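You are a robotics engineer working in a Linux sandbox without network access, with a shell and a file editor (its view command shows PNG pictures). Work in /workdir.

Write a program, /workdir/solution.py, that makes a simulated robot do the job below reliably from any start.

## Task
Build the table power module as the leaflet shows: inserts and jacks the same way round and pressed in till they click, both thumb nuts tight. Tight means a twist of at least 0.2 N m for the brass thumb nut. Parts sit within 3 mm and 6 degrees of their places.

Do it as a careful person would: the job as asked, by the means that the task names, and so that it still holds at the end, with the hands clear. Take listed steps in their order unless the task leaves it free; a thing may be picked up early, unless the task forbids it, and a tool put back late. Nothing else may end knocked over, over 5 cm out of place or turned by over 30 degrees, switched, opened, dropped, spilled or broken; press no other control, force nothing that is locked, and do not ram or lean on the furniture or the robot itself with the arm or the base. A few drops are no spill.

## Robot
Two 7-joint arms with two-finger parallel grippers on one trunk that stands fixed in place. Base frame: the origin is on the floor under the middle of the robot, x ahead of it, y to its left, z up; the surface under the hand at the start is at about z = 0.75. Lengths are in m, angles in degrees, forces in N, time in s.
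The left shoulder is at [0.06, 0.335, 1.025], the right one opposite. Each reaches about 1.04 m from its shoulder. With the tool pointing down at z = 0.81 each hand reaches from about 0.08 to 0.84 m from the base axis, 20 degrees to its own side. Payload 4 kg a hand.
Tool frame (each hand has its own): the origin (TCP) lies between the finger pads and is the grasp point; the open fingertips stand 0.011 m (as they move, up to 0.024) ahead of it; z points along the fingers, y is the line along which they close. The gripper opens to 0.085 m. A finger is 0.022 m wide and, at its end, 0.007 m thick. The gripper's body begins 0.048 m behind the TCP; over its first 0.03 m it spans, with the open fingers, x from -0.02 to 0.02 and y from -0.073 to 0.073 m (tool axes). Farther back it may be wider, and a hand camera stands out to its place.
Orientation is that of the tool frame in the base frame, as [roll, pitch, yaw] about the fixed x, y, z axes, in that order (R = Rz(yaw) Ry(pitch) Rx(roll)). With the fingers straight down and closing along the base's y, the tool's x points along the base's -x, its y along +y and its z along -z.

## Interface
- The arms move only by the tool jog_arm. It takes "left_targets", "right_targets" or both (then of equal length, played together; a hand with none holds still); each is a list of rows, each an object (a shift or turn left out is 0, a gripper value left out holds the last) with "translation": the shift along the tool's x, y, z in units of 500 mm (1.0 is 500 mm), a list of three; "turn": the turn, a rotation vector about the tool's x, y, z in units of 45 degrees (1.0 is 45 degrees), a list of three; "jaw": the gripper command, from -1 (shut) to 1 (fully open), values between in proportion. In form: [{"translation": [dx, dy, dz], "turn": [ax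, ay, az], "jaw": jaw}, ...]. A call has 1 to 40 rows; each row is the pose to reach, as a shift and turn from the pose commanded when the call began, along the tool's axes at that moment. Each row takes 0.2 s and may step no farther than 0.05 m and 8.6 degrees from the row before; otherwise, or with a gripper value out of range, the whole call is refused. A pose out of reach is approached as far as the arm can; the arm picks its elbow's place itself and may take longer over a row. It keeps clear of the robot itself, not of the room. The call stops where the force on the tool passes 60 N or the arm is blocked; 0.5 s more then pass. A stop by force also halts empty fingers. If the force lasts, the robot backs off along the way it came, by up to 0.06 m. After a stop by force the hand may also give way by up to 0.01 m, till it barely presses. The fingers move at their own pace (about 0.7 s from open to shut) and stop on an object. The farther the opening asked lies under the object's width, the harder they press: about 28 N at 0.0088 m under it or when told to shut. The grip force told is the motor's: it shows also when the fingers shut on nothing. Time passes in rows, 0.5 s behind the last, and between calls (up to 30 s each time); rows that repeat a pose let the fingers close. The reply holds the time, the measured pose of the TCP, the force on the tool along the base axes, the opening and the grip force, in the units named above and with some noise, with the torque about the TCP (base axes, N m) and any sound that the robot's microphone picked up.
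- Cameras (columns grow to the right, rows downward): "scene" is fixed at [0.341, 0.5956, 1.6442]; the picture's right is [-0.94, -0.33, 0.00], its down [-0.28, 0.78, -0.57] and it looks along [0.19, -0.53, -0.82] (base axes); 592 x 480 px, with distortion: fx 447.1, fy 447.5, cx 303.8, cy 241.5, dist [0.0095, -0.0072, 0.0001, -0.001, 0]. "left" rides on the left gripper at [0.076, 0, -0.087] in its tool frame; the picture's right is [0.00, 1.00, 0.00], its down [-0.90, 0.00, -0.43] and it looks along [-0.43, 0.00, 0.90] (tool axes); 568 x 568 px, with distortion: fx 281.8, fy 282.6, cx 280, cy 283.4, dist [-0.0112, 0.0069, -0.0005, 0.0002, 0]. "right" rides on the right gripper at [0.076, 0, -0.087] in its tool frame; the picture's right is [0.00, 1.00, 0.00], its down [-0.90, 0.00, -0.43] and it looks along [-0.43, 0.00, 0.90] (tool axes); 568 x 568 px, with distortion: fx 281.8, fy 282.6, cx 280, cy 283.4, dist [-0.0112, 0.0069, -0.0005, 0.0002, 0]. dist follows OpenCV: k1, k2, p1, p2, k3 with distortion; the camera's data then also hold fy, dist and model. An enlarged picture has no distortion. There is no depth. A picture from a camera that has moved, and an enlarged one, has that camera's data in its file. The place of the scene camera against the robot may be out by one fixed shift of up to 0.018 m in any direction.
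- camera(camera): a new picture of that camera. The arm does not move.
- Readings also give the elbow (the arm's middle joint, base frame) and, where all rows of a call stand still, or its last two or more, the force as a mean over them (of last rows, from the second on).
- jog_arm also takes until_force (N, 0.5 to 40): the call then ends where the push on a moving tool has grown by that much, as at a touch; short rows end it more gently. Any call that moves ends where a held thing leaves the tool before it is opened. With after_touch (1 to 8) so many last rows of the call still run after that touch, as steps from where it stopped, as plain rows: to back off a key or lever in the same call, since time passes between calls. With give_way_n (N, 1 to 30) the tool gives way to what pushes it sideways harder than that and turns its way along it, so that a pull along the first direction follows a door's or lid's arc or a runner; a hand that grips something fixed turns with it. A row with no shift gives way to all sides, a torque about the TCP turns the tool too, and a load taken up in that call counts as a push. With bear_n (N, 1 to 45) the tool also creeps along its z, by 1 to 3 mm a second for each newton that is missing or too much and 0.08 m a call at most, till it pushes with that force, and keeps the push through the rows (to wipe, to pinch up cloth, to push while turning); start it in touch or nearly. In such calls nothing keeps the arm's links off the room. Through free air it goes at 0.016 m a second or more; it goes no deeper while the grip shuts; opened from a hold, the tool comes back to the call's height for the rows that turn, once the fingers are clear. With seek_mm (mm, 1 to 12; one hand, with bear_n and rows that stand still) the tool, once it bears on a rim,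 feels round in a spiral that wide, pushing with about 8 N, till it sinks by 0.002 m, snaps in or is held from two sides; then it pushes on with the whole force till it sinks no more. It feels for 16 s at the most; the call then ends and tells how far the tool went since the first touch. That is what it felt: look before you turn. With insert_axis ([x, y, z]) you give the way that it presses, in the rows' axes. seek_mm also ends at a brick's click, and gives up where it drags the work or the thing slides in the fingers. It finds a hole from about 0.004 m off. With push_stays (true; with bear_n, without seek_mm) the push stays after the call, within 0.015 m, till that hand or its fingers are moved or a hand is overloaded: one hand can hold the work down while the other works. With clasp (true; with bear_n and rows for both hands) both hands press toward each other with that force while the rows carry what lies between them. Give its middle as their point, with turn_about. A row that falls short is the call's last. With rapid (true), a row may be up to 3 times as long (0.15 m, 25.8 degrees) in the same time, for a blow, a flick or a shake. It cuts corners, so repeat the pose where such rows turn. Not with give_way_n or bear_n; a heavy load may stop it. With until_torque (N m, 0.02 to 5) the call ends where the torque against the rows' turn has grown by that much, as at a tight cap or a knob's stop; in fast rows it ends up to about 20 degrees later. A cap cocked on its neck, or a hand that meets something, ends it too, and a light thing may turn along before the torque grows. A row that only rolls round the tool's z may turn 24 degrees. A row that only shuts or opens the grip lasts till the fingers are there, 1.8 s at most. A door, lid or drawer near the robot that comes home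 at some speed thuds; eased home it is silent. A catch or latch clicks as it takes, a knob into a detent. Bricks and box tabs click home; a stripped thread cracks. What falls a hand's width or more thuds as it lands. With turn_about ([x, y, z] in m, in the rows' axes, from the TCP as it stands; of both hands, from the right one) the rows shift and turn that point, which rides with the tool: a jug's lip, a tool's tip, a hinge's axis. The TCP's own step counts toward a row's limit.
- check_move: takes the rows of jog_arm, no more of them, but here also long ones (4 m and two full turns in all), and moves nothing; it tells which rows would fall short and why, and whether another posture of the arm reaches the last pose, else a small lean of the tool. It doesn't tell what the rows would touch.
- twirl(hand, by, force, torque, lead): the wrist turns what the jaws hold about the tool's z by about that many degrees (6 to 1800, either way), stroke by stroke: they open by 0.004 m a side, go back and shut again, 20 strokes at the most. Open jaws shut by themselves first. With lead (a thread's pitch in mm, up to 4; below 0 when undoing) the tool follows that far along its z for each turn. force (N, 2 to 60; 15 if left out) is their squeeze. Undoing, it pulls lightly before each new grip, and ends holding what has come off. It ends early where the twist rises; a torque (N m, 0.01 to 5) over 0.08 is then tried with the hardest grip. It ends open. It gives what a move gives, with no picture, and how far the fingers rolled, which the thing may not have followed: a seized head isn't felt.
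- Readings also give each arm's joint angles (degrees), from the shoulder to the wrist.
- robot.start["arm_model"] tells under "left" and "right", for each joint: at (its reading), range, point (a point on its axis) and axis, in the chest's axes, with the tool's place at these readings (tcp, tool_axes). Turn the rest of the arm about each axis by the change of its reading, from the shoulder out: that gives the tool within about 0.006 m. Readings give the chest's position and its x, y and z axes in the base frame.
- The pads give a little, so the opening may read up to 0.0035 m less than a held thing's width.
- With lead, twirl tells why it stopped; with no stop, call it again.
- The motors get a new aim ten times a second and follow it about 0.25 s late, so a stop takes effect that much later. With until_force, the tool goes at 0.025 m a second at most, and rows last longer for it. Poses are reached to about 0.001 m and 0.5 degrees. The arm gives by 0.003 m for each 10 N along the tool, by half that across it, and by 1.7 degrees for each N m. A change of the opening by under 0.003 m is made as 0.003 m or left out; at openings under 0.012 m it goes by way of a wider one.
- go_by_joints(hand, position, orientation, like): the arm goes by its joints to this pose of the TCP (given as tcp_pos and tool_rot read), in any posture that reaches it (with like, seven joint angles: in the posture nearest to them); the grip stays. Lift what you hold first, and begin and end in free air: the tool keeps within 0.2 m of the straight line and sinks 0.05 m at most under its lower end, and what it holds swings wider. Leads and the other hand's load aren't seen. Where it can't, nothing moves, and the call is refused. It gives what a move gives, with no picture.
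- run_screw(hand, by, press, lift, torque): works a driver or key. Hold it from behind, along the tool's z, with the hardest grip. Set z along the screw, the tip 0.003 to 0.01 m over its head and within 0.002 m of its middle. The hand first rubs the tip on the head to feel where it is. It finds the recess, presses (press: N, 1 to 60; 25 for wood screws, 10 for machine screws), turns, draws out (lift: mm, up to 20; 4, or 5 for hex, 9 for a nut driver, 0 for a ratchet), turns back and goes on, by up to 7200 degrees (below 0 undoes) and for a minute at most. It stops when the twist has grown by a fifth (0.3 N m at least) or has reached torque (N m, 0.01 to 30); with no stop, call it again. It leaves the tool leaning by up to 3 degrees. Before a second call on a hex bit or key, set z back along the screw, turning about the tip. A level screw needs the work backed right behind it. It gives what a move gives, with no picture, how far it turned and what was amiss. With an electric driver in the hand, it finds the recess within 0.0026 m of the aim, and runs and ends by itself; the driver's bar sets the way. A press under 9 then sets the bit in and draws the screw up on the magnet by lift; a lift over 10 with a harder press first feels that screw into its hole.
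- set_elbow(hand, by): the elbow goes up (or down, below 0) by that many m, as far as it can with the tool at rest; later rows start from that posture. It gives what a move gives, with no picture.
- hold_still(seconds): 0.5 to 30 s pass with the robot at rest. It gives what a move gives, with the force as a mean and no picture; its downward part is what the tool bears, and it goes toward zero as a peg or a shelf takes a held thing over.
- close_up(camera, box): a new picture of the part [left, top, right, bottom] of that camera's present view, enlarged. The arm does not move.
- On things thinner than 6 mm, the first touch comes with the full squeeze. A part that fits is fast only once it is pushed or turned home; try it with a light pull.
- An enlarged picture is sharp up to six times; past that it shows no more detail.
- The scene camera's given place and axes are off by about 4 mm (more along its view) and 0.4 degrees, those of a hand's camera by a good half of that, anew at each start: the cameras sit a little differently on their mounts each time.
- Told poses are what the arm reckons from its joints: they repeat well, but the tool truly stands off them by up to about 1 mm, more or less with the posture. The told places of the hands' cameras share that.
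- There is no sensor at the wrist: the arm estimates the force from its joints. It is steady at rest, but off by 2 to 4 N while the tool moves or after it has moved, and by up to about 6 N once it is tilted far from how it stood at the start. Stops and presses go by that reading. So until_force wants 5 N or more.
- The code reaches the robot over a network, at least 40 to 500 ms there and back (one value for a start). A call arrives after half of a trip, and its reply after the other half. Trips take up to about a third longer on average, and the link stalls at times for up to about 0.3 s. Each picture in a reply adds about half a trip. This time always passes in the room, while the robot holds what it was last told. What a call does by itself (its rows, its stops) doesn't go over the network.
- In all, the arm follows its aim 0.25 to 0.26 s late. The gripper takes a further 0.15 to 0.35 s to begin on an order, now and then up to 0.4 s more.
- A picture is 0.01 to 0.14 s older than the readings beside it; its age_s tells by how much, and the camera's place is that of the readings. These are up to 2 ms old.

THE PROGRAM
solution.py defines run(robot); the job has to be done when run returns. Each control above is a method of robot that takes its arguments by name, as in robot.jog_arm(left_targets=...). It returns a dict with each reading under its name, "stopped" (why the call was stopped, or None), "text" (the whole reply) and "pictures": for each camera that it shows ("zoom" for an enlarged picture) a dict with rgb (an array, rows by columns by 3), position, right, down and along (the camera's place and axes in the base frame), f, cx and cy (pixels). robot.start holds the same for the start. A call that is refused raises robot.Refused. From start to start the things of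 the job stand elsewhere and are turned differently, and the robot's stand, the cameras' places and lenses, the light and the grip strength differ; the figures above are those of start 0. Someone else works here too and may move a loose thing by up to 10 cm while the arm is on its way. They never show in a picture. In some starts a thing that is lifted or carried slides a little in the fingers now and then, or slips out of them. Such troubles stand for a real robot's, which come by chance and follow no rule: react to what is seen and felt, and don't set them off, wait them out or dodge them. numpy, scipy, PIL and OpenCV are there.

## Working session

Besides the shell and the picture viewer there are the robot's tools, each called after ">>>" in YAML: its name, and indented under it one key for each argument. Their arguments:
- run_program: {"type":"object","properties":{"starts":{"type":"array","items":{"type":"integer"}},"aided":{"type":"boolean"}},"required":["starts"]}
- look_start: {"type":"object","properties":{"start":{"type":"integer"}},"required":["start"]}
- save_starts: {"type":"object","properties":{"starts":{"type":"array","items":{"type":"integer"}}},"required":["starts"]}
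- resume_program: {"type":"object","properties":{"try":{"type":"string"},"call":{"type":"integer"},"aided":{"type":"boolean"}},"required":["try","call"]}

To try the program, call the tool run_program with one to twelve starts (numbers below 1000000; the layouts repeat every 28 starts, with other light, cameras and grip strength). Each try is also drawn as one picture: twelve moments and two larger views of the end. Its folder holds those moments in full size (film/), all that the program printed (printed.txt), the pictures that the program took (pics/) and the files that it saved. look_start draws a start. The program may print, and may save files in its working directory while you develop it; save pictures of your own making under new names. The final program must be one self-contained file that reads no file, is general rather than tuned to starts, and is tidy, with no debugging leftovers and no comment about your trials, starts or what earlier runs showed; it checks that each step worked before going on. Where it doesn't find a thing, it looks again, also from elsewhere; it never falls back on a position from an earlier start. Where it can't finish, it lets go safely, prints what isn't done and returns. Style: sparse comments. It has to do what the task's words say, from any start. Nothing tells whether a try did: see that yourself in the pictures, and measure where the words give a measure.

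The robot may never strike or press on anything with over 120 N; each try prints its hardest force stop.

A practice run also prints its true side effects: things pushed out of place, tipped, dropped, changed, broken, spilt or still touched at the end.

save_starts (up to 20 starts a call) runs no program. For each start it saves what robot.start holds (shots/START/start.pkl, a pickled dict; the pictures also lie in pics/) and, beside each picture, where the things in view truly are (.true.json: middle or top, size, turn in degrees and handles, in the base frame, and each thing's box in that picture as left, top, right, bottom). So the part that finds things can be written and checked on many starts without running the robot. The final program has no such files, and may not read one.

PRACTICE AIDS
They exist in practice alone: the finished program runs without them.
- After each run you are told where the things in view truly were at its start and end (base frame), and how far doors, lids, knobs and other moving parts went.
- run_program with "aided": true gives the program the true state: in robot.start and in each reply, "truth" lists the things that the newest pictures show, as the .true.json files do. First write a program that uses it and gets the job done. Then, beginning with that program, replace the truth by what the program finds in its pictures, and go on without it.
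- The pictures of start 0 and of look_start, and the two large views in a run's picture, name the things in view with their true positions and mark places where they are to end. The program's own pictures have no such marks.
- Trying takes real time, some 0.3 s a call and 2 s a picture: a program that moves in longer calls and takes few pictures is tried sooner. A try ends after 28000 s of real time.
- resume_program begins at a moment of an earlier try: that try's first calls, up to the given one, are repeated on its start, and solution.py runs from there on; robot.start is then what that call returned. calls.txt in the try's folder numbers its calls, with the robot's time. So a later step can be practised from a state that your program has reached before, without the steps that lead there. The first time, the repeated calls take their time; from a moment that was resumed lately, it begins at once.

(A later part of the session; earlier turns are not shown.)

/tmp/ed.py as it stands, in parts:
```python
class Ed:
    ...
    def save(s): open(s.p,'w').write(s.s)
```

View /workdir/view/ends.png

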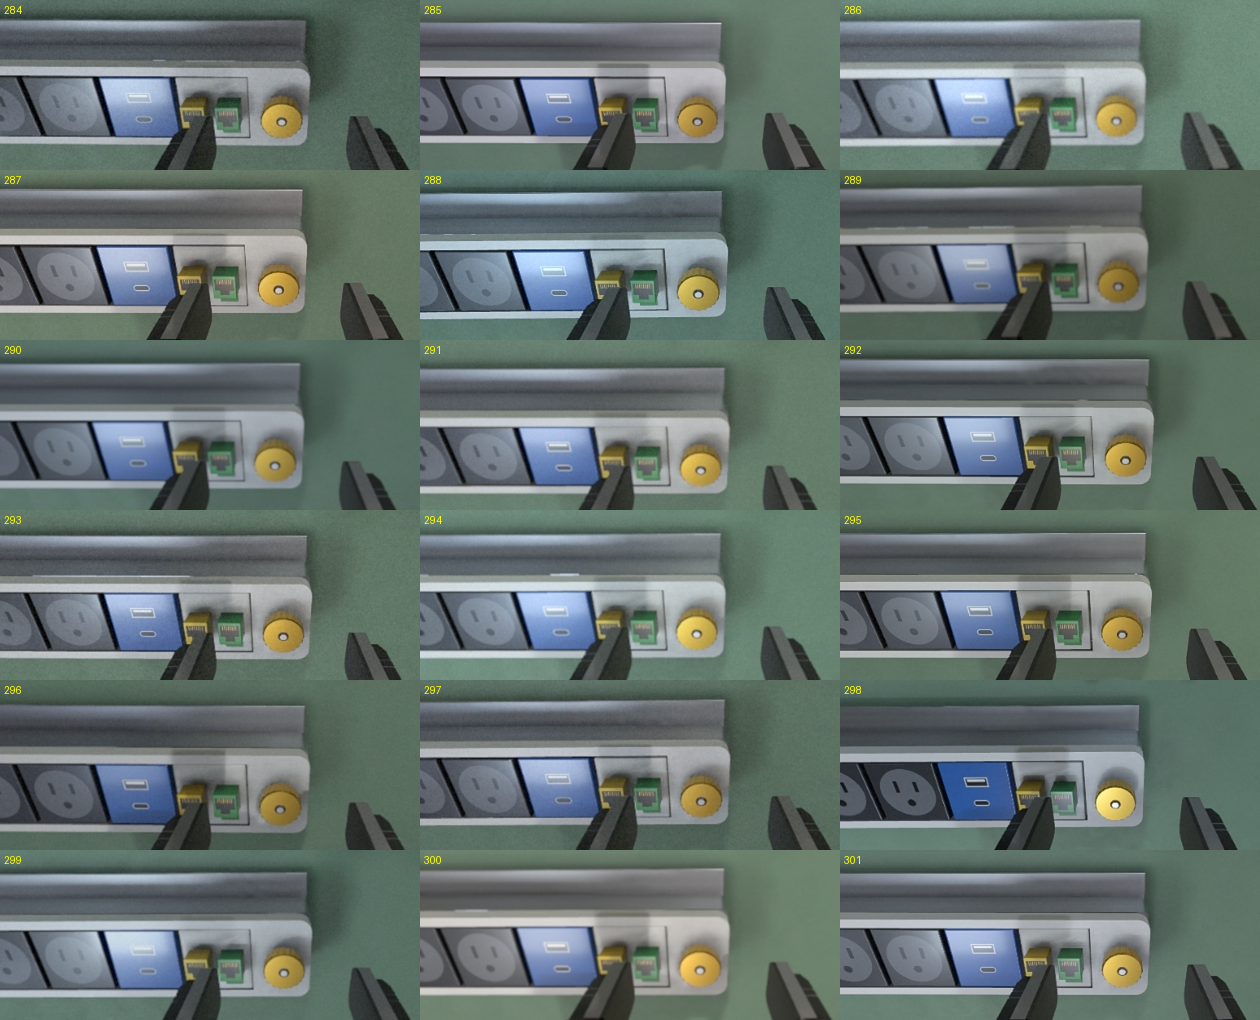

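```bash
cd /workdir && python3 - <<'E'
from PIL import Image, ImageDraw
import numpy as np, glob
W=Image.new('RGB',(1200,600))
items=[('032_start283',[303,304,328,329]),('034_start299',[345,346,356,357])]
for r,(d,ns) in enumerate(items):
    for i,n in enumerate(ns):
        im=Image.open(f'runs/{d}/pics/{n:03d}_zoom.png').convert('RGB').resize((300,300))
        ImageDraw.Draw(im).text((4,4),f'{d[-3:]} #{n}',fill=(255,255,0))
        W.paste(im,(300*i,300*r))
W.save('view/a.png')
E
cmp solution.py runs/034_start301/solution.py && echo same; grep -n -i 'dbg\|debug\|open(\|pickle\|truth\|trial\|start [0-9]' solution.py; python3 -m pyflakes solution.py 2>/dev/null; awk 'length>120' solution.py | wc -l
```

```text
same
0
```

View /workdir/view/a.png

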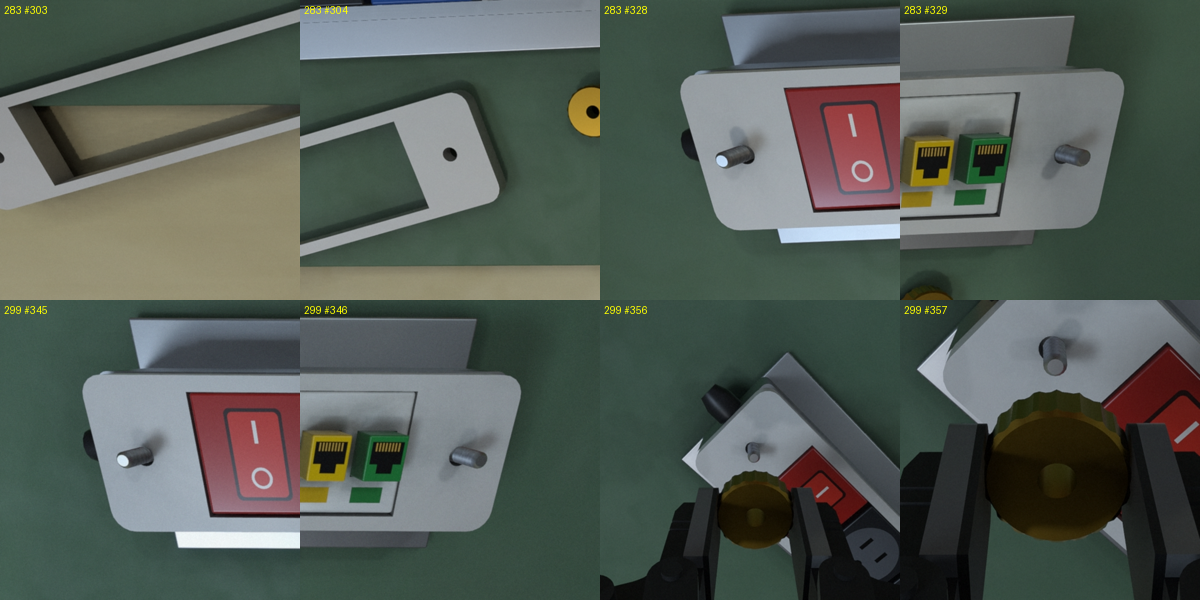

